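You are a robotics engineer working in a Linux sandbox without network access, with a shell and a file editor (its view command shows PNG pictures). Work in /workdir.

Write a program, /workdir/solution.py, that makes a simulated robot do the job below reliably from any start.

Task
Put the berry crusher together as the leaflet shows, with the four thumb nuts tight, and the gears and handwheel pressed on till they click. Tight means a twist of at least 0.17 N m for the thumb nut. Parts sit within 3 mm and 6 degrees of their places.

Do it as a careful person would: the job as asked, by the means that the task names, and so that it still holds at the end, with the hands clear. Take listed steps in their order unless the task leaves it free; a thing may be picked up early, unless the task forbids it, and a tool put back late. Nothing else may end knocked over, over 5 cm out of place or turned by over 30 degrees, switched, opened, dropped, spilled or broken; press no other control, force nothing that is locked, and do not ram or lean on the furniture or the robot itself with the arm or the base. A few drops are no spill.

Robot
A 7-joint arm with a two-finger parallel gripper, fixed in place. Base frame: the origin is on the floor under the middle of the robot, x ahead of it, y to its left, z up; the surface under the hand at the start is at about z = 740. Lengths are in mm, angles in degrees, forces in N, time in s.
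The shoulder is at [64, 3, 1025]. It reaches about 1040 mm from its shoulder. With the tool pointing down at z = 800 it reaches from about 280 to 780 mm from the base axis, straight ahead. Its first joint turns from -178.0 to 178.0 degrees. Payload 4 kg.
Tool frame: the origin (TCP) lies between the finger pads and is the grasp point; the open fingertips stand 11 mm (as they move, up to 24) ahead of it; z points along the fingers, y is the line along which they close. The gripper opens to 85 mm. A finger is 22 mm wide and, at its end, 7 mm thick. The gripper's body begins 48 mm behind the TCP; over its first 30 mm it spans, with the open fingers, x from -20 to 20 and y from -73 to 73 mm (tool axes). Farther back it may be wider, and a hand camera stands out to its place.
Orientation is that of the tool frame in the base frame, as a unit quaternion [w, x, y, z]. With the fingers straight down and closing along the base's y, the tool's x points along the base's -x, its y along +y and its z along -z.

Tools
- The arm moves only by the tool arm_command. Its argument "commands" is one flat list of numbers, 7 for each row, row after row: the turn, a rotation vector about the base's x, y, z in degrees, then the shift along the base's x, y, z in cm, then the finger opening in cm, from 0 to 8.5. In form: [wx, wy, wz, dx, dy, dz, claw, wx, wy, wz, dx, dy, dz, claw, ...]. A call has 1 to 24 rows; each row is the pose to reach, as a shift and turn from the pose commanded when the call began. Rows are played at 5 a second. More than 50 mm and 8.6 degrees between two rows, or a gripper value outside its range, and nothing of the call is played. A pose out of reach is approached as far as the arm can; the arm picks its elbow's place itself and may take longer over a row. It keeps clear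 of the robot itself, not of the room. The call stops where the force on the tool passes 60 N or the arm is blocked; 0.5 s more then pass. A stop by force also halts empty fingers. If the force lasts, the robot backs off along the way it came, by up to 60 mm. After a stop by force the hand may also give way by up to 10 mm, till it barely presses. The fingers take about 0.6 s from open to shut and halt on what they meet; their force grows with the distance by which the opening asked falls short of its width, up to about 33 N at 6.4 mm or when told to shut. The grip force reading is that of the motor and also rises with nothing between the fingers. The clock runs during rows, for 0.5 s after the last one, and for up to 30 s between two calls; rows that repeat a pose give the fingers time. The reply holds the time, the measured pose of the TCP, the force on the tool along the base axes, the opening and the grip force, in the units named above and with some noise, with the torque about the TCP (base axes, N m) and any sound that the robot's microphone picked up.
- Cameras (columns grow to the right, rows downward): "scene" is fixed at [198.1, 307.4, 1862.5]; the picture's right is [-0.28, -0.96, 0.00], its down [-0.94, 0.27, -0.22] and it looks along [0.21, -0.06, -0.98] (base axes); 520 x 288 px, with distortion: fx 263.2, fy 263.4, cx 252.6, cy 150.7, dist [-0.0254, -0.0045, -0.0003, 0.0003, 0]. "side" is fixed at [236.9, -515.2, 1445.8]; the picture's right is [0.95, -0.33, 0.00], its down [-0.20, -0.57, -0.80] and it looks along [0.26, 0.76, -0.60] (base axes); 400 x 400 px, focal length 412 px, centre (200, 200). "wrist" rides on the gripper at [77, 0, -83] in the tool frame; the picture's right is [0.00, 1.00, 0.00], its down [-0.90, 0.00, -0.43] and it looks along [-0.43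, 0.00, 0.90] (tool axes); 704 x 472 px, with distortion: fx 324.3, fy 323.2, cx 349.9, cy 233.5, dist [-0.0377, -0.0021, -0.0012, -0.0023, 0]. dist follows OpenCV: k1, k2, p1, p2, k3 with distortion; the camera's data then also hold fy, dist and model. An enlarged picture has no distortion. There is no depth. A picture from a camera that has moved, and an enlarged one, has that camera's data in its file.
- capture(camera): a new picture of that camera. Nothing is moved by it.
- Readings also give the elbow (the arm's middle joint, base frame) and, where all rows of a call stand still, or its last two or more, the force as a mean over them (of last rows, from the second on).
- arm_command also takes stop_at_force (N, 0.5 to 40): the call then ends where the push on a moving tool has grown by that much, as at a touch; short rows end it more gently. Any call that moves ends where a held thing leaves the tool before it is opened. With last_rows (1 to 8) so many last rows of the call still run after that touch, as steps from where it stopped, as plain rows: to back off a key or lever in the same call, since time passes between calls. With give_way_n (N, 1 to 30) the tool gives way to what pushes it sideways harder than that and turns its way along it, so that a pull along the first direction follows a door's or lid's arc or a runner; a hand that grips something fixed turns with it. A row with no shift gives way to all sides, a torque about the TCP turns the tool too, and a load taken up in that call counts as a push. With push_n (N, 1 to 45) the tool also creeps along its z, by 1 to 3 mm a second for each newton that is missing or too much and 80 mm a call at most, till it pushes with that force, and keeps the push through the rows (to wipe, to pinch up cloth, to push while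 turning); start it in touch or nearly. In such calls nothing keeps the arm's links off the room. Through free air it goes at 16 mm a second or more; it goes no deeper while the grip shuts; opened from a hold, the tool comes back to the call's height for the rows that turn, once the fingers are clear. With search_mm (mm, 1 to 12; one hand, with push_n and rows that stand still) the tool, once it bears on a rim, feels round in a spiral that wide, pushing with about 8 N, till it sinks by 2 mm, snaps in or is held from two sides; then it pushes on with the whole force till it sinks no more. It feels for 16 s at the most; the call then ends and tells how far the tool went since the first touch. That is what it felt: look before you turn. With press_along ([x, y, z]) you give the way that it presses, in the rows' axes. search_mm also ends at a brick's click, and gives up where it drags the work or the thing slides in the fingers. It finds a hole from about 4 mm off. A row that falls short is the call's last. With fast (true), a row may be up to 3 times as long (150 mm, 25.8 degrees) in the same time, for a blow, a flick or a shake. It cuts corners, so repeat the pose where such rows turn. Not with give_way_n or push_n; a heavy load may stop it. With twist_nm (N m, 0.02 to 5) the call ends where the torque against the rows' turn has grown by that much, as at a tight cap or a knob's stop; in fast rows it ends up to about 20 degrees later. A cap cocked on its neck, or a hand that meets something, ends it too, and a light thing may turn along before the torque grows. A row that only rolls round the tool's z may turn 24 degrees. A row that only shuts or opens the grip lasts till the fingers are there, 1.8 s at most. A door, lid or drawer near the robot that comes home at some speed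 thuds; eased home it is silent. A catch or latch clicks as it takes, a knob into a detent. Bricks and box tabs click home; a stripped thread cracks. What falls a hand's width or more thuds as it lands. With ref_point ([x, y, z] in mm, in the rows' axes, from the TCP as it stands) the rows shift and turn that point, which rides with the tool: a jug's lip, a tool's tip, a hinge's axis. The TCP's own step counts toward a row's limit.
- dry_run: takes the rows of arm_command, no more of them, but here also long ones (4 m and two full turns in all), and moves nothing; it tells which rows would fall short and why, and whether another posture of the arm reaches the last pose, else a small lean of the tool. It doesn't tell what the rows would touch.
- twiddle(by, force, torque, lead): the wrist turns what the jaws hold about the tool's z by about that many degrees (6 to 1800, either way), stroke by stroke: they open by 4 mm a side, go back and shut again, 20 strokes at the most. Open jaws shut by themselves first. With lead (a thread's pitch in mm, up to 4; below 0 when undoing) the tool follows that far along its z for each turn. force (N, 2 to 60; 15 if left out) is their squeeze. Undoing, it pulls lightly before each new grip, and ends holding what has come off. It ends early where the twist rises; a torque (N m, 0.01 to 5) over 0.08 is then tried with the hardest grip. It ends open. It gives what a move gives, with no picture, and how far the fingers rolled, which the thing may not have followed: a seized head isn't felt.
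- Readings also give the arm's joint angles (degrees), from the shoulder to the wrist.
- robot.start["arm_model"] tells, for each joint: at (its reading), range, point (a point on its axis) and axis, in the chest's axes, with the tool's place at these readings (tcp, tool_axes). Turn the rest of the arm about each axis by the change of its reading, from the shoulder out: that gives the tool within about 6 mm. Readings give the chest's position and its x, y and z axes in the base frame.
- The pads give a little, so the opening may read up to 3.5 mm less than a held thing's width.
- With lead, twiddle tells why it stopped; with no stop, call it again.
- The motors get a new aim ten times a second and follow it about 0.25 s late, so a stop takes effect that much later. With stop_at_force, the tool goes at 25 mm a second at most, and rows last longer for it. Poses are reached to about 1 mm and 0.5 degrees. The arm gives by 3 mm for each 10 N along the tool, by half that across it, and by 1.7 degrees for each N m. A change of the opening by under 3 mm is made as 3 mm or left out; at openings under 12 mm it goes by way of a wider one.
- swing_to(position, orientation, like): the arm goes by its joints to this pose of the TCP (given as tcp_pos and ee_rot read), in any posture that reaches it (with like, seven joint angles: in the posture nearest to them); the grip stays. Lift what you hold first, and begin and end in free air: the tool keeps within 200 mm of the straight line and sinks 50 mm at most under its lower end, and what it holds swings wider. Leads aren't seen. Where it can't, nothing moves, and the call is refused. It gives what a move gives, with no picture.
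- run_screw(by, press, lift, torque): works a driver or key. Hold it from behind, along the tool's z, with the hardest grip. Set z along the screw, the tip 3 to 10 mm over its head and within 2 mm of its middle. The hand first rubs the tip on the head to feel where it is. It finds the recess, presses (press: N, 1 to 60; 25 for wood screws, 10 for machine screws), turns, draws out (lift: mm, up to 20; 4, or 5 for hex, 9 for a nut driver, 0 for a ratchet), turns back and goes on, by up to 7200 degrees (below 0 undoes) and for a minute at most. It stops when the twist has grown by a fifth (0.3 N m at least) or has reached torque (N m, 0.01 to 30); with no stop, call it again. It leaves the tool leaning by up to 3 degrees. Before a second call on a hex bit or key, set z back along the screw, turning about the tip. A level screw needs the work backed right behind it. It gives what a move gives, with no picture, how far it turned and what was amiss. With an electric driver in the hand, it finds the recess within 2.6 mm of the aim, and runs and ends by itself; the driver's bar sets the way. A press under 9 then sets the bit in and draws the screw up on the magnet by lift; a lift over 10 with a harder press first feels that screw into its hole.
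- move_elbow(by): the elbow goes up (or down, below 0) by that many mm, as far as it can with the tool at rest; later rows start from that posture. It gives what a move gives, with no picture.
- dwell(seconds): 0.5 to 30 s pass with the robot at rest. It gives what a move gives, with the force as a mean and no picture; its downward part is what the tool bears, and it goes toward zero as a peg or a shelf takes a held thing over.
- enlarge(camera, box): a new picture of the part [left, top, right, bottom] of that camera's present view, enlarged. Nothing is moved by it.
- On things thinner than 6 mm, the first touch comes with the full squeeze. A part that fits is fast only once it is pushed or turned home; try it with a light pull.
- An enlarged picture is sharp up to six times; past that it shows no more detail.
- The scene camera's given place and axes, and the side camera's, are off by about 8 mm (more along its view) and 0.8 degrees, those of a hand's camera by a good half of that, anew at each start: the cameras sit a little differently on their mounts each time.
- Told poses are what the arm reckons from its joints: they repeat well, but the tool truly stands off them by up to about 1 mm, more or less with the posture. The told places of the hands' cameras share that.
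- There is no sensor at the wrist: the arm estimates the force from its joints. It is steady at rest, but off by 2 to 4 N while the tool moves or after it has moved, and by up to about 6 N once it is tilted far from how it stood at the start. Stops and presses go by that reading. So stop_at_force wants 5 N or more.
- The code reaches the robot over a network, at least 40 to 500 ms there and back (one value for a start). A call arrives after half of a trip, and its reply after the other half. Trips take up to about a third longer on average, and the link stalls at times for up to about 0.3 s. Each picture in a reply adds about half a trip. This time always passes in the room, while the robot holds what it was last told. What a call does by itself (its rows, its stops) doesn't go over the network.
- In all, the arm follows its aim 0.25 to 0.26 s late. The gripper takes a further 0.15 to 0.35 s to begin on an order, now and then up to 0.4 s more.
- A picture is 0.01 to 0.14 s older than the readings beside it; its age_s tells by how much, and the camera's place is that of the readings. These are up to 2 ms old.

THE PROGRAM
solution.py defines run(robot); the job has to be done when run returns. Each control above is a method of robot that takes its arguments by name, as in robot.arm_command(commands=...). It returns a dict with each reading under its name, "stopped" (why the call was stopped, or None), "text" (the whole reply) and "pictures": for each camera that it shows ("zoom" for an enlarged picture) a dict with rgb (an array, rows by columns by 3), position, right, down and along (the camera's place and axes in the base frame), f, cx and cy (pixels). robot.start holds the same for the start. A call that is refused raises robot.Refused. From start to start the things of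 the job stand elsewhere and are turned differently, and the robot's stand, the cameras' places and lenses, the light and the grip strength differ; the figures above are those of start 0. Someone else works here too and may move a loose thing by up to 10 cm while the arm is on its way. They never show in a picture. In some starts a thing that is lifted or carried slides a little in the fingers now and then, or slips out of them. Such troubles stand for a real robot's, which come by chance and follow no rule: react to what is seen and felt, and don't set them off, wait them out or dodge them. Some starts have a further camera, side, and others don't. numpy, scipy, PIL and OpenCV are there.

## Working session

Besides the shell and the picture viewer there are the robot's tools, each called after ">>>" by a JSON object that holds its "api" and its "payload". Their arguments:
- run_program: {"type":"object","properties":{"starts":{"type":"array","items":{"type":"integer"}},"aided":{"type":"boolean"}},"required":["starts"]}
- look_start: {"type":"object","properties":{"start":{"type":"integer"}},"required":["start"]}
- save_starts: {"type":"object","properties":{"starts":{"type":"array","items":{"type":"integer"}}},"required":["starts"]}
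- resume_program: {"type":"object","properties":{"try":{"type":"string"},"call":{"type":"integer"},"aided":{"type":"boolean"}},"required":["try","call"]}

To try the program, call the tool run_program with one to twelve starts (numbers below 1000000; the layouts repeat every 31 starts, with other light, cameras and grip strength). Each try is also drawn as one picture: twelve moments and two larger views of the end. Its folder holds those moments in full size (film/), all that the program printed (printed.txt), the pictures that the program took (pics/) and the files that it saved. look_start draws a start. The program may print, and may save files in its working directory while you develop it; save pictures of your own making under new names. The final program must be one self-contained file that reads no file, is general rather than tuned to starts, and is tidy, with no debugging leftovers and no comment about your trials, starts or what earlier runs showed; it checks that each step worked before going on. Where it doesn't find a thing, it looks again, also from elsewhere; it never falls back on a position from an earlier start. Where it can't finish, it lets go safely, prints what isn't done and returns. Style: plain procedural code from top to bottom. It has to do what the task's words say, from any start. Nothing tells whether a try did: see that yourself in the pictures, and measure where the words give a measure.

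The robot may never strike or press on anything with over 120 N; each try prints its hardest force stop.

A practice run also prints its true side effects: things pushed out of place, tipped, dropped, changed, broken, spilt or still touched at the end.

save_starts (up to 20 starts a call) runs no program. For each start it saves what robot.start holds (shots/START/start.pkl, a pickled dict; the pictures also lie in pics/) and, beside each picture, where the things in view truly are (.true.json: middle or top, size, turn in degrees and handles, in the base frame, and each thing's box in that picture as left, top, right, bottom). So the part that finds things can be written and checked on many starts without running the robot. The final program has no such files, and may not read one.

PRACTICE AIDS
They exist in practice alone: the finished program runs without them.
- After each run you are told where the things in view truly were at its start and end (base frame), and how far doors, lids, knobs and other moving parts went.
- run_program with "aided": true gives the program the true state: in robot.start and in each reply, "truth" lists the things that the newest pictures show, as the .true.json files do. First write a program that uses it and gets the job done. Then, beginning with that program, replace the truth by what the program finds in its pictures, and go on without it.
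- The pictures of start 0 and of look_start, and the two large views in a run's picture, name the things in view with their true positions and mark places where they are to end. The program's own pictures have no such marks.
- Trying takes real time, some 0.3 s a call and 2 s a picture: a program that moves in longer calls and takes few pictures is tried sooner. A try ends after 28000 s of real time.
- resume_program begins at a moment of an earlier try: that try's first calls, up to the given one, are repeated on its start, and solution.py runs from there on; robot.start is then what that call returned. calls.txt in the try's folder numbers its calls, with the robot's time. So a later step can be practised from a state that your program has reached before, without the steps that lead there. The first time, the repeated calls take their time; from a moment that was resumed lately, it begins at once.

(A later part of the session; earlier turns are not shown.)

>>> {"api": "run_program", "payload": {"starts": [50,51,52,47,48,49]}}

```text
start 50: the program ran to its end; ended at 1721 s after 614 calls; force stops 0; side effects: none; picture: runs/029_start50/film.png
truly, at the start (base frame, mm): juice pan middle [467.0, 560.0, 760.0], turned 32.0 degrees; bronze bearing middle [72.0, 396.0, 753.0], turned -136.0 degrees; bronze bearing middle [298.0, 368.0, 753.0], turned -19.0 degrees; bronze bearing middle [262.0, 409.0, 753.0], turned -167.0 degrees; bronze bearing middle [232.0, 328.0, 753.0], turned -152.0 degrees; splash guard middle [122.0, 485.0, 764.0], turned -79.0 degrees; clamp bar middle [384.0, 138.0, 751.0], turned 39.0 degrees; splash guard middle [167.0, 494.0, 764.0], turned -79.0 degrees; clamp bar middle [442.0, 175.0, 751.0], turned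 -119.0 degrees; red roller middle [591.0, 46.0, 759.0], turned 44.0 degrees; blue roller middle [641.0, 100.0, 759.0], turned 41.0 degrees; hopper middle [279.0, 633.0, 784.0], turned -150.0 degrees; thumb nut middle [660.0, -78.0, 750.0], turned -69.0 degrees; thumb nut middle [459.0, 55.0, 750.0], turned 128.0 degrees; thumb nut middle [551.0, 194.0, 750.0], turned 101.0 degrees; thumb nut middle [589.0, -112.0, 750.0], turned -74.0 degrees
truly, at the end (base frame, mm): juice pan middle [488.0, 319.0, 765.0], turned -45.0 degrees; bronze bearing middle [521.0, 255.0, 823.0], turned 135.0 degrees; bronze bearing middle [551.0, 285.0, 823.0], turned -45.0 degrees; bronze bearing middle [455.0, 382.0, 823.0], turned 135.0 degrees; bronze bearing middle [424.0, 351.0, 823.0], turned 135.0 degrees; splash guard middle [522.0, 351.0, 816.0], turned 135.0 degrees; clamp bar middle [440.0, 367.0, 848.0], turned -45.0 degrees; splash guard middle [455.0, 285.0, 816.0], turned 135.0 degrees; clamp bar middle [536.0, 271.0, 848.0], turned 135.0 degrees; red roller middle [487.0, 290.0, 829.0], turned 45.0 degrees; blue roller middle [510.0, 327.0, 829.0], turned -135.0 degrees; hopper middle [488.0, 319.0, 897.0], turned 135.0 degrees; thumb nut middle [481.0, 407.0, 868.0], turned -56.0 degrees; thumb nut middle [399.0, 325.0, 868.0], turned 144.0 degrees; thumb nut middle [495.0, 229.0, 868.0], turned 115.0 degrees; thumb nut middle [577.0, 311.0, 868.0], turned -53.0 degrees
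The berry crusher is put together.

start 51: the program ran to its end; ended at 2157 s after 682 calls; force stops 0; side effects: none; picture: runs/029_start51/film.png
truly, at the start (base frame, mm): juice pan middle [474.0, 476.0, 760.0], turned 87.0 degrees; bronze bearing middle [59.0, 447.0, 753.0], turned -47.0 degrees; bronze bearing middle [373.0, 394.0, 753.0], turned 20.0 degrees; bronze bearing middle [102.0, 384.0, 753.0], turned -20.0 degrees; bronze bearing middle [482.0, 12.0, 753.0], turned 3.0 degrees; splash guard middle [218.0, 406.0, 764.0], turned -48.0 degrees; clamp bar middle [375.0, 209.0, 751.0], turned 45.0 degrees; splash guard middle [253.0, 436.0, 764.0], turned -48.0 degrees; clamp bar middle [479.0, 163.0, 751.0], turned -133.0 degrees; red roller middle [612.0, 29.0, 759.0], turned 51.0 degrees; blue roller middle [702.0, 86.0, 759.0], turned 55.0 degrees; hopper middle [281.0, 639.0, 784.0], turned -96.0 degrees; thumb nut middle [437.0, 119.0, 750.0], turned 21.0 degrees; thumb nut middle [280.0, 233.0, 750.0], turned -170.0 degrees; thumb nut middle [315.0, 195.0, 750.0], turned -114.0 degrees; thumb nut middle [622.0, -139.0, 750.0], turned 117.0 degrees
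truly, at the end (base frame, mm): juice pan middle [523.0, 283.0, 765.0], turned -45.0 degrees; bronze bearing middle [490.0, 347.0, 823.0], turned 135.0 degrees; bronze bearing middle [586.0, 250.0, 823.0], turned -45.0 degrees; bronze bearing middle [460.0, 317.0, 823.0], turned -45.0 degrees; bronze bearing middle [556.0, 220.0, 823.0], turned -45.0 degrees; splash guard middle [491.0, 249.0, 816.0], turned 135.0 degrees; clamp bar middle [475.0, 332.0, 848.0], turned -45.0 degrees; splash guard middle [556.0, 317.0, 816.0], turned 135.0 degrees; clamp bar middle [572.0, 235.0, 848.0], turned -45.0 degrees; red roller middle [522.0, 254.0, 829.0], turned 45.0 degrees; blue roller middle [545.0, 291.0, 829.0], turned -135.0 degrees; hopper middle [524.0, 283.0, 897.0], turned 135.0 degrees; thumb nut middle [434.0, 290.0, 868.0], turned 36.0 degrees; thumb nut middle [612.0, 276.0, 868.0], turned 62.0 degrees; thumb nut middle [530.0, 194.0, 868.0], turned -39.0 degrees; thumb nut middle [516.0, 372.0, 868.0], turned 2.0 degrees
The berry crusher is put together.

start 52: the program ran to its end; ended at 1786 s after 643 calls; force stops 0; side effects: none; picture: runs/029_start52/film.png
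truly, at the start (base frame, mm): juice pan middle [599.0, 550.0, 760.0], turned -133.0 degrees; bronze bearing middle [180.0, 406.0, 753.0], turned -124.0 degrees; bronze bearing middle [678.0, 133.0, 753.0], turned 13.0 degrees; bronze bearing middle [162.0, 519.0, 753.0], turned 10.0 degrees; bronze bearing middle [343.0, 260.0, 753.0], turned 80.0 degrees; splash guard middle [375.0, 393.0, 764.0], turned -53.0 degrees; clamp bar middle [400.0, 169.0, 751.0], turned 76.0 degrees; splash guard middle [412.0, 420.0, 764.0], turned -53.0 degrees; clamp bar middle [524.0, 175.0, 751.0], turned 41.0 degrees; red roller middle [696.0, 15.0, 759.0], turned 52.0 degrees; blue roller middle [770.0, 34.0, 759.0], turned 46.0 degrees; hopper middle [324.0, 634.0, 784.0], turned -36.0 degrees; thumb nut middle [749.0, -140.0, 750.0], turned -39.0 degrees; thumb nut middle [519.0, 74.0, 750.0], turned -152.0 degrees; thumb nut middle [570.0, 24.0, 750.0], turned 31.0 degrees; thumb nut middle [894.0, -34.0, 750.0], turned 36.0 degrees
truly, at the end (base frame, mm): juice pan middle [594.0, 284.0, 765.0], turned 135.0 degrees; bronze bearing middle [530.0, 316.0, 823.0], turned 135.0 degrees; bronze bearing middle [627.0, 219.0, 823.0], turned -45.0 degrees; bronze bearing middle [561.0, 347.0, 823.0], turned -45.0 degrees; bronze bearing middle [657.0, 250.0, 823.0], turned -45.0 degrees; splash guard middle [561.0, 249.0, 816.0], turned -45.0 degrees; clamp bar middle [546.0, 331.0, 848.0], turned -45.0 degrees; splash guard middle [628.0, 316.0, 816.0], turned 135.0 degrees; clamp bar middle [642.0, 235.0, 848.0], turned -44.0 degrees; red roller middle [593.0, 254.0, 829.0], turned 45.0 degrees; blue roller middle [616.0, 291.0, 829.0], turned -135.0 degrees; hopper middle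 [593.0, 283.0, 897.0], turned -45.0 degrees; thumb nut middle [683.0, 276.0, 868.0], turned -20.0 degrees; thumb nut middle [505.0, 290.0, 868.0], turned -142.0 degrees; thumb nut middle [587.0, 372.0, 868.0], turned 46.0 degrees; thumb nut middle [601.0, 194.0, 868.0], turned 47.0 degrees
The berry crusher is put together.

start 47: the program ran to its end; ended at 2032 s after 660 calls; force stops 0; side effects: none; picture: runs/029_start47/film.png
truly, at the start (base frame, mm): juice pan middle [445.0, 505.0, 760.0], turned -42.0 degrees; bronze bearing middle [507.0, 115.0, 753.0], turned -140.0 degrees; bronze bearing middle [602.0, 461.0, 753.0], turned -41.0 degrees; bronze bearing middle [480.0, 24.0, 753.0], turned -84.0 degrees; bronze bearing middle [290.0, 443.0, 753.0], turned 14.0 degrees; splash guard middle [239.0, 345.0, 764.0], turned -59.0 degrees; clamp bar middle [417.0, 178.0, 751.0], turned 45.0 degrees; splash guard middle [278.0, 369.0, 764.0], turned -59.0 degrees; clamp bar middle [312.0, 266.0, 751.0], turned 141.0 degrees; red roller middle [617.0, -35.0, 759.0], turned 53.0 degrees; blue roller middle [606.0, 95.0, 759.0], turned 42.0 degrees; hopper middle [327.0, 659.0, 784.0], turned 56.0 degrees; thumb nut middle [534.0, -53.0, 750.0], turned 15.0 degrees; thumb nut middle [631.0, -160.0, 750.0], turned -23.0 degrees; thumb nut middle [441.0, 64.0, 750.0], turned 130.0 degrees; thumb nut middle [353.0, 130.0, 750.0], turned 29.0 degrees
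truly, at the end (base frame, mm): juice pan middle [524.0, 283.0, 765.0], turned 135.0 degrees; bronze bearing middle [460.0, 316.0, 823.0], turned 135.0 degrees; bronze bearing middle [586.0, 250.0, 823.0], turned -46.0 degrees; bronze bearing middle [490.0, 347.0, 823.0], turned -45.0 degrees; bronze bearing middle [556.0, 220.0, 823.0], turned -46.0 degrees; splash guard middle [489.0, 250.0, 816.0], turned 135.0 degrees; clamp bar middle [571.0, 235.0, 848.0], turned -45.0 degrees; splash guard middle [557.0, 316.0, 816.0], turned 135.0 degrees; clamp bar middle [475.0, 331.0, 848.0], turned 135.0 degrees; red roller middle [522.0, 254.0, 829.0], turned 45.0 degrees; blue roller middle [545.0, 292.0, 829.0], turned -135.0 degrees; hopper middle [523.0, 284.0, 897.0], turned -45.0 degrees; thumb nut middle [612.0, 276.0, 868.0], turned 29.0 degrees; thumb nut middle [516.0, 372.0, 868.0], turned 131.0 degrees; thumb nut middle [434.0, 290.0, 868.0], turned 137.0 degrees; thumb nut middle [530.0, 194.0, 868.0], turned 107.0 degrees
The berry crusher is put together.

start 48: the program ran to its end; ended at 1744 s after 611 calls; force stops 0; side effects: none; picture: runs/029_start48/film.png
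truly, at the start (base frame, mm): juice pan middle [306.0, 518.0, 760.0], turned -43.0 degrees; bronze bearing middle [534.0, 502.0, 753.0], turned -109.0 degrees; bronze bearing middle [192.0, 374.0, 753.0], turned -27.0 degrees; bronze bearing middle [110.0, 423.0, 753.0], turned 96.0 degrees; bronze bearing middle [193.0, 464.0, 753.0], turned -129.0 degrees; splash guard middle [42.0, 587.0, 764.0], turned -77.0 degrees; clamp bar middle [191.0, 289.0, 751.0], turned -144.0 degrees; splash guard middle [87.0, 597.0, 764.0], turned -77.0 degrees; clamp bar middle [301.0, 326.0, 751.0], turned 32.0 degrees; red roller middle [469.0, 88.0, 759.0], turned 45.0 degrees; blue roller middle [543.0, 149.0, 759.0], turned 31.0 degrees; hopper middle [207.0, 708.0, 784.0], turned -23.0 degrees; thumb nut middle [386.0, 224.0, 750.0], turned 116.0 degrees; thumb nut middle [426.0, 42.0, 750.0], turned 179.0 degrees; thumb nut middle [583.0, -79.0, 750.0], turned 71.0 degrees; thumb nut middle [341.0, 167.0, 750.0], turned 136.0 degrees
truly, at the end (base frame, mm): juice pan middle [417.0, 389.0, 765.0], turned 135.0 degrees; bronze bearing middle [450.0, 326.0, 823.0], turned 134.0 degrees; bronze bearing middle [384.0, 453.0, 823.0], turned -45.0 degrees; bronze bearing middle [354.0, 422.0, 823.0], turned -45.0 degrees; bronze bearing middle [481.0, 356.0, 823.0], turned 135.0 degrees; splash guard middle [384.0, 356.0, 816.0], turned 135.0 degrees; clamp bar middle [370.0, 438.0, 848.0], turned -44.0 degrees; splash guard middle [450.0, 423.0, 816.0], turned 135.0 degrees; clamp bar middle [466.0, 341.0, 848.0], turned 135.0 degrees; red roller middle [416.0, 360.0, 829.0], turned 45.0 degrees; blue roller middle [439.0, 398.0, 829.0], turned -135.0 degrees; hopper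 middle [418.0, 390.0, 897.0], turned 135.0 degrees; thumb nut middle [328.0, 396.0, 868.0], turned 115.0 degrees; thumb nut middle [410.0, 478.0, 868.0], turned -161.0 degrees; thumb nut middle [506.0, 382.0, 868.0], turned 82.0 degrees; thumb nut middle [424.0, 300.0, 868.0], turned -155.0 degrees
The berry crusher is put together.

start 49: the program ran to its end; ended at 2052 s after 676 calls; force stops 0; side effects: none; picture: runs/029_start49/film.png
truly, at the start (base frame, mm): juice pan middle [488.0, 521.0, 760.0], turned -32.0 degrees; bronze bearing middle [327.0, 392.0, 753.0], turned -108.0 degrees; bronze bearing middle [348.0, 255.0, 753.0], turned -153.0 degrees; bronze bearing middle [456.0, 84.0, 753.0], turned -111.0 degrees; bronze bearing middle [261.0, 337.0, 753.0], turned -101.0 degrees; splash guard middle [178.0, 440.0, 764.0], turned -30.0 degrees; clamp bar middle [446.0, 199.0, 751.0], turned 58.0 degrees; splash guard middle [200.0, 480.0, 764.0], turned -30.0 degrees; clamp bar middle [501.0, 229.0, 751.0], turned -129.0 degrees; red roller middle [686.0, 5.0, 759.0], turned 46.0 degrees; blue roller middle [702.0, 82.0, 759.0], turned 47.0 degrees; hopper middle [262.0, 660.0, 784.0], turned 168.0 degrees; thumb nut middle [650.0, -78.0, 750.0], turned 5.0 degrees; thumb nut middle [795.0, 108.0, 750.0], turned -94.0 degrees; thumb nut middle [672.0, 271.0, 750.0], turned -81.0 degrees; thumb nut middle [569.0, -4.0, 750.0], turned 91.0 degrees
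truly, at the end (base frame, mm): juice pan middle [558.0, 318.0, 765.0], turned 135.0 degrees; bronze bearing middle [591.0, 255.0, 823.0], turned 135.0 degrees; bronze bearing middle [622.0, 285.0, 823.0], turned 135.0 degrees; bronze bearing middle [495.0, 352.0, 823.0], turned -45.0 degrees; bronze bearing middle [526.0, 382.0, 823.0], turned 135.0 degrees; splash guard middle [591.0, 352.0, 816.0], turned 135.0 degrees; clamp bar middle [510.0, 366.0, 848.0], turned -45.0 degrees; splash guard middle [524.0, 285.0, 816.0], turned 135.0 degrees; clamp bar middle [607.0, 271.0, 848.0], turned 134.0 degrees; red roller middle [557.0, 289.0, 829.0], turned 45.0 degrees; blue roller middle [581.0, 327.0, 829.0], turned -135.0 degrees; hopper middle [558.0, 319.0, 897.0], turned 135.0 degrees; thumb nut middle [469.0, 325.0, 868.0], turned 18.0 degrees; thumb nut middle [648.0, 311.0, 868.0], turned -75.0 degrees; thumb nut middle [566.0, 229.0, 868.0], turned -12.0 degrees; thumb nut middle [551.0, 408.0, 868.0], turned 109.0 degrees
The berry crusher is put together.
```

```bash
cd /workdir && ls runs | tail -12 && python3 dev/story3.py runs/029_start50 runs/029_start51 runs/029_start52 2>&1 | head -150
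```

```text
027_start20
027_start21
027_start22
027_start23
027_start24
027_start25
029_start47
029_start48
029_start49
029_start50
029_start51
029_start52
===== runs/029_start50
Traceback (most recent call last):
  File "/workdir/dev/story3.py", line 5, in <module>
    for l in open(f'/workdir/runs/{run}/log.txt'):
             ~~~~^^^^^^^^^^^^^^^^^^^^^^^^^^^^^^^^
FileNotFoundError: [Errno 2] No such file or directory: '/workdir/runs/runs/029_start50/log.txt'
```

```bash
cd /workdir && cat dev/story3.py; python3 dev/story3.py 029_start50 029_start51 029_start52 029_start47 029_start48 029_start49 2>&1 | cut -c1-220 | head -170
```

```text
import sys,re
# story3.py run... : events from each drop to the step's end
for run in sys.argv[1:]:
    print('=====',run); v=0; on=False; seen={}
    for l in open(f'/workdir/runs/{run}/log.txt'):
        l=l.strip()
        if l.startswith('view'): v=int(l.split()[1]); continue
        if l.startswith('== checkpoint'): on=False; seen={}
        if l.startswith(('## DROP','TROUBLE','ASIDE','SHOVE')): on=True
        if not on or 'injected' in l: continue
        if not re.search(r'^##|TROUBLE|^END|ASIDE|^PLAN|CAUGHT|FOUND|SHOVE|resync True',l): continue
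        l=re.sub(r'; the commanded pose[^)]*','',l); l=re.sub(r'(\d{2,})\.\d+',r'\1',l); l=re.sub(r'-?0\.0\b','0',l); l=re.sub(r'\.0\b','',l); l=re.sub(r' +',' ',l).replace(', ',',').replace('array','')
        l=l.replace('TROUBLE the ','T! ').replace('hand did not get through','blocked').replace(' natural','')
        if l.startswith(('PLAN','ASIDE')): l=' '.join(l.split()[:-1]).replace(' [0,0,-1]','')
        if l.startswith('T!'): l=l[:l.rfind('[')]
        key=re.sub(r'[-+e\d.,\[\]() ]+','',l); seen[key]=seen.get(key,0)+1
        if seen[key]<=3: print(f' v{v}',l[:110],end='\n' if l.startswith(('## OK','## FAIL')) else ' |')
    print()
===== 029_start50
 v91 T! guard is not on its seat 12 [0.9,47,172]  | v94 FOUND guard [0.41,47,76] [0,0,1] 0.95 ev 57 | v148 ASIDE nut 8 41 0.32 | v154 PLAN nut 0 41 0 |
===== 029_start51
 v21 T! pan is not where it was 22 [-222,56,76]  | v24 FOUND pan [-201,149,19] [0,0,1] 0.85 ev 107 | v24 PLAN pan 0 23 0 | v128 T! blocked (stopped in row 12: the held thing left the tool) 0 [-144,-106,94]  | v131 FOUND 
===== 029_start52
 v146 ASIDE nut -32 41 1.28 | v152 PLAN nut 0 41 0 | v180 ASIDE wheel -50 33 4 | v186 PLAN wheel 46 39 1.84 | v188 T! wheel is not where it was 39 [169,-201,53]  | v191 FOUND wheel [169,-169,26] [0,0,1] 0.81 ev 326 | v19
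===== 029_start47
 v50 T! blocked (stopped in row 6: the held thing left the tool) 0 [2.09,142,76]  | v53 FOUND bearing [-32,160,13] [0,0,1] 0.89 ev 187 | v53 PLAN bearing -8 36 0.32 | v129 T! blocked (stopped in row 7: the held thing lef
===== 029_start48
 v20 T! pan is not where it was 23 [-166,-55,114]  | v23 FOUND pan [-200,66,19] [0,0,1] 0.83 ev 105 | v23 PLAN pan 0 23 0 | v72 T! blocked (stopped in row 5: the held thing left the tool) 0 [238,-14,74]  | v75 FOUND blue
===== 029_start49
 v109 ASIDE bar 0 25 2.08 | v115 PLAN bar 0 35 0 | v142 ASIDE nut -8 41 0.32 | v148 PLAN nut 0 41 0 | v157 ASIDE nut -54 41 2.91 | v161 T! nut is not in the fingers 0 [131,28,29]  | v164 FOUND nut [108,56,9.4] [0,0,1] 0.
```

```bash
cd /workdir && dev/build.sh final && wc -l solution.py && grep -nE "log\(|show\(|checkpoint|open\(|pickle|truth|start [0-9]|trial|TODO|debug" solution.py; python3 -m pyflakes solution.py 2>/dev/null; cat src/80_steps.py src/90_run.py
```

```text
2184 solution.py
1142:            for size, (z, y, x) in sorted(zip(bulk, centres), key=lambda blob: abs(np.log(blob[0]))) if 0.03 < size < 12]
1289:def trial_fits(kind, views, guess):
1305:    for evidence, T, met in trial_fits(kind, views, guess):
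1697:def into_the_open():
1725:    start = into_the_open()
# ---------------------------------------------------------------- fitting a part

NUDGES = 2 * np.array([(0, 0), (0, 0), (1, 0), (-1, 0), (0, 1), (0, -1), (1, 1), (-1, -1), (1, -1), (-1, 1), (2, 0), (-2, 0)])


def make_steps():
    """The leaflet's steps. A part enters along its seat's z and first meets the others at the distance entry.

    It has to be lined up within the tolerance. It may be let go up to the distance drop before its seat,
    or has to be screwed or pressed on from the distance fastens.
    """
    def step(name, seat, entry, tolerance, spins=(0, 180), axis=Z, drop=0, fastens=0):
        return SimpleNamespace(name=name, seat=seat, entry=entry, tolerance=tolerance, drop=drop, axis=axis,
                               spins=[turn(axis, spin) for spin in spins], fastens=fastens)

    def on_shaft(x, y):
        return shift(x, y, ROLLER_Z) @ turn(Y, 90)

    sides, round_about = list(product((-1, 1), repeat=2)), range(0, 360, 15)
    return [step('pan', shift(z=5), 92, 1.0),
            *[step('bearing', shift(a * WALL_X, -b * ROLLER_Y, 70), 27, 0.45) for a, b in sides],
            step('blue roller', shift(0, ROLLER_Y, ROLLER_Z), 26, 0.6, range(-50, 51, 10), X),
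            step('red roller', shift(0, -ROLLER_Y, ROLLER_Z), 26, 0.6, range(-60, 61, 5), X),
            *[step('guard', shift(0, y, 56), 41, 0.5, drop=28) for y in (47.8, -47.8)],
            *[step('bar', shift(x, 0, WALL_TOP), 35, 0.6, drop=12) for x in (-WALL_X, WALL_X)],
            *[step('nut', shift(a * WALL_X, -b * STUD_Y, 119), 13, 0.6, round_about, fastens=9) for a, b in sides],
            step('blue gear', on_shaft(81, ROLLER_Y), 21, 0.5, round_about, fastens=6),
            step('red gear', on_shaft(81, -ROLLER_Y), 41, 0.5, round_about, fastens=6),
            step('wheel', on_shaft(102, -ROLLER_Y), 20, 0.5, round_about, fastens=6),
            step('hopper', shift(z=113), 26, 0.8)]


def outward(step):
    return S.frame[:3, :3] @ step.seat[:3, 2]


def seat_places(step, option):
    """The poses in which the hand may leave a part at its seat, with their prices."""
    if step.name == 'nut' and option.tilt:
        return []
    places = [(raised(S.frame @ step.seat, up) @ spin, up / 4) for spin in step.spins for up in range(0, step.drop + 1, 2)]
    return [(place, price + (1 + place[2, 0]) * (step.name == 'wheel')) for place, price in places]


def off_seat(step, T):
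    """How far (mm) and how askew (degrees) a part in this pose is from its seat."""
    offset = inverse(S.frame @ step.seat) @ T
    askew = angle_between(offset[:3, :3] @ step.axis, step.axis)
    if len(step.spins) == 2:
        askew = min(norm(rotation_vector(spin @ offset)) for spin in step.spins)
    return norm(offset[:3, 3]), askew


def is_started(step, T):
    """Whether a part in this pose is so far on its stud or shaft that it only has to be fastened."""
    distance, askew = off_seat(step, T)
    return distance < step.fastens and askew < 6 and norm(apply(inverse(S.frame @ step.seat), T[:3, 3])[:2]) < 3


def way_out(step, T):
    """The move that gets a part in this pose clear: back along its way in, or else up."""
    offset = apply(inverse(S.frame @ step.seat), T[:3, 3])
    if norm(offset[:2]) < 12 and offset[2] < step.entry + 10:
        return outward(step) * (step.entry + 22 - offset[2])
    return (22 if step.name == 'guard' else 8) * Z


def fetch(step):
    """Take a part for a step; gives the pose at its seat, in the frame's axes.

    A part that lies badly is only set down in a better way or pushed to a better place, and None is given.
    """
    def plan_onward(things):
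        return best_plan(pick_options(things, grasps), lambda option: seat_places(step, option), outward(step) * (step.entry + 32), 5)

    grasps, things = grasps_for(step.name), loose(step.name)
    things = [thing for thing in things if thing.stray] or things
    plan = plan_onward(things)
    aside = None if plan else next(filter(None, (plan_aside(thing, plan_onward) for thing in things)), None)
    if not plan and not aside:
        return shove(things[0])
    option, place = plan or aside
    log('PLAN' if plan else 'ASIDE', step.name, option.tilt, option.opening, option.cost, option.side, (inverse(S.frame) @ place @ option.G)[:3, 2:].T)
    take(option)
    if not (plan and is_started(step, S.held.T)):
        go(pose(way_out(step, S.held.T)) @ S.aim, step=15)
    if plan:
        return pose(step.seat[:3, 3], S.frame[:3, :3].T @ place[:3, :3])
    set_down(place)


def line_up(step, place, nudge):
    """Bring the held part to just before the entry; gives its goal, and the offset that the arm's aim needs."""
    def sight():
        view = look()
        watch_grip(view)
        return frame_seen(view) @ pose(step.seat[:3, :2] @ nudge) @ place

    out = outward(step)
    go(pose(out * (step.entry + 15)) @ sight() @ inverse(S.held.grip))
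    goal = sight()
    for _ in range(3):
        offset = creep(pose(out * (step.entry + 3)) @ goal @ inverse(S.held.grip), -out, 10, step.tolerance)
        goal = sight()
        error = np.cross(S.held.T[:3, 3] - goal[:3, 3], out)
        log('  lined', inverse(S.frame)[:3, :3] @ (S.held.T[:3, 3] - goal[:3, 3]), rotation_vector(inverse(goal) @ S.held.T))
        if norm(error) < step.tolerance + 0.35:
            break
    return goal, offset


def insert(step, place):
    """Bring the held part into its seat; where it catches, draw it back and try a little aside."""
    out, hand, slack = outward(step), hand_model(release_opening(S.held)), step.fastens or 3
    travel(pose(out * (step.entry + 32)) @ S.frame @ place @ inverse(S.held.grip))
    for attempt, nudge in enumerate(NUDGES):
        mesh = turn(Z, 7 * (attempt % 3) * (step.name == 'red gear'))
        goal, offset = line_up(step, place @ mesh, nudge * step.tolerance)
        goals = (pose(out * up) @ goal for up in range(step.drop + 6))
        goal = next((G for G in goals if clearance(hand, G @ inverse(S.held.grip)) > 1), None)
        if goal is None:
            go(pose(out * 15) @ S.aim)
            raise Trouble(f'the {step.name} lies badly in the fingers')
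        advance(pose(offset - out) @ goal @ inverse(S.held.grip))
        watch_grip(look(), touched=True)
        short, askew = (S.held.T[:3, 3] - goal[:3, 3]) @ out, angle_between(S.held.T[:3, 2], goal[:3, 2])
        log('  LOWERED' if short < slack and askew < 3.5 else '  CAUGHT', inverse(S.frame)[:3, :3] @ (S.held.T[:3, 3] - goal[:3, 3]), askew, 'up', (goal[:3, 3] - (S.frame @ place)[:3, 3]) @ out)
        if short < slack and askew < 3.5:
            return
        height = (S.tool @ S.held.anchors[0] - S.frame @ place)[:3, 3] @ out
        go(pose(out * (step.entry + 22 - height)) @ S.aim, step=6)
    raise Trouble(f'the {step.name} does not go in')


def press_home(step):
    """Push a gear or the wheel along its shaft, harder each time, till it snaps on."""
    start = S.tool
    for depth, force in ((14, 20), (22, 30), (30, 40)):
        if S.fastened:
            break
        advance(pose(-outward(step) * depth) @ start, force, 2)
        log('  pressed', S.frame[:3, :3].T @ S.force, S.fastened)
        go(pose(outward(step) * ((S.tool - start)[:3, 3] @ outward(step))) @ start, step=6)
    if not S.fastened:
        raise Trouble(f'the {step.name} does not click')


def screw_down(step):
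    """Turn a nut that sits on its stud until it stays tight. A hand that strays from it is brought back."""
    place = S.tool[:3, 3].copy()
    lowest = place[2] - (S.held.T - S.frame @ step.seat)[2, 3]
    for torque in (0.3,) * 7 + (0.22,) * 3:
        reply = take_readings(S.robot.twiddle(by=1800, force=15, torque=torque, lead=1.0))
        S.aim, S.opening = S.tool, S.width
        S.fastened = 'twist' in (reply['stopped'] or '') and reply['fingers rolled'] < 25
        place[2] = max(place[2] - reply['fingers rolled'] / 360, lowest)
        log('  twiddled', S.tool[:3, 3] - place, S.force, S.width, angle_between(S.tool[:3, 2], -Z))
        if S.fastened:
            return
        if norm(S.tool[:3, 3] - place) > 2.5 or S.width < S.held.width:
            set_opening(S.held.width + 12)
            advance(flat_pose(*place, heading(S.tool[:3, 0])) @ turn(X, 180))
    raise Trouble('the nut does not get tight')


def sits_well(step, T):
    distance, askew = off_seat(step, T)
    return distance < 2.9 and askew < 4.5 and (S.fastened or not step.fastens)


def check_seat(step, thing, place):
    """Measure a part that was let go; where it doesn't seem to be on its seat, it has to be found anew."""
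    view = look()
    seat = frame_seen(view) @ place
    model, cover = thing.kind.model, cover_for(thing.T, thing)
    motions = twists(pose(seat[:3, 3], S.frame[:3, :3]), (X, Y, Z), (X, Y, Z))
    T = coarse_fit([view], model, seat, motions[:3], (7 if step.name == 'hopper' else 2.5,) * 3, cover)[0]
    T, met = fine_fit([view], model, T, motions, cover, slack=(2, 2, 1.5, 1.5, 1.5, 1.5))
    show(view, [(model, T)], cover)
    log('  SEAT', thing.kind.name, (inverse(seat) @ T)[:3, 3], rotation_vector(inverse(seat) @ T), met)
    T[:3, 3] -= outward(step) * min(0, (T - seat)[:3, 3] @ outward(step))
    thing.T = S.frame @ place
    if met < PRESENT * thing.kind.plainness or not sits_well(step, thing.T @ inverse(seat) @ T):
        forget(thing)
        raise Trouble(f'the {thing.kind.name} is not on its seat')
    thing.seated = True


def try_step(step):
    """Bring a part to its seat, or at least into a better position."""
    find_all(S.kinds[step.name])
    if missing(S.kinds[step.name]):
        raise Hopeless(f'a {step.name} was not found')
    for thing in loose(step.name):
        if sits_well(step, thing.T):
            thing.seated = True
            return 'done'
    S.fastened = False
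    place = fetch(step)
    if place is None:
        return 'more'
    if not is_started(step, S.tool @ S.held.grip):
        insert(step, place)
    if step.name == 'nut':
        screw_down(step)
    elif step.fastens:
        press_home(step)
    check_seat(step, let_go(release_opening(S.held), 45 if step.seat[2, 2] > 0.5 else 65), place)
    return 'done'


def recover(step):
    """After a mishap: put a held part away or note its loss, and get the hand into the open."""
    take_readings(S.robot.dwell(seconds=2))
    S.aim = S.tool
    if S.held:
        S.held.T = S.tool @ S.held.grip
    if holding() and not is_started(step, S.held.T):
        advance(pose(way_out(step, S.held.T)) @ S.aim, 35, 5)
        put_away()
        return
    if holding():
        set_opening(release_opening(S.held))
    if S.held:
        forget(S.held)
        S.held = None
    if headroom(S.tool) < 20:
        ways = [line(S.aim, T, 5) for T in (S.aim @ shift(z=-50), raised(S.aim, 50))]
        play(max(ways, key=lambda poses: sum(min(clearance(hand_model(S.width), T), 5) for T in poses)), stop_at_force=20)


def persist(action, step=None):
    """Do an action, anew after each mishap and for as long as it tells that more is to do."""
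    reason = None
    for _ in range(14 if step else 3):
        try:
            if reason:
                recover(step)
                reason = None
            if action() != 'more':
                return
        except (Trouble, S.robot.Refused) as trouble:
            log('TROUBLE', trouble, S.width, apply(inverse(S.frame), S.tool[:3, 3]) if hasattr(S, 'frame') else '', S.joints.round())
            reason = trouble
    raise Hopeless(reason or f'the {step.name} cannot be brought upright')


def fit_part(step):
    S.fastened, S.shunned = False, []
    persist(lambda: try_step(step), step)


# ---------------------------------------------------------------- the job

def leave(step):
    """Let go of whatever is still held, as low as can be, and take the hand clear."""
    try:
        if S.held:
            recover(step)
    except (Trouble, S.robot.Refused):
        S.aim = S.tool
        if holding():
            advance(raised(S.aim, S.bench - S.aim[2, 3]), step=5)
            set_opening(S.held.width + 14)
    play(line(S.aim, lifted(S.aim, S.bench + 330)))


def run(robot):
    begin(robot)
    S.steps = make_steps()
    try:
        persist(calibrate)
        persist(survey)
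        while S.steps:
            fit_part(S.steps[0])
            S.steps.pop(0)
        print('The berry crusher is put together.')
    except Hopeless as reason:
        print(f'Stopped: {reason}. Not fitted:', ', '.join(step.name for step in S.steps))
    leave(S.steps[0] if S.steps else None)
```

```bash
cd /workdir && cp solution.py /tmp/final_v2.py && rm -rf /tmp/src_final_v2 && cp -r src /tmp/src_final_v2 && md5sum solution.py
```

```text
9b3c394daad88b7cd95ec065e094030d  solution.py
```

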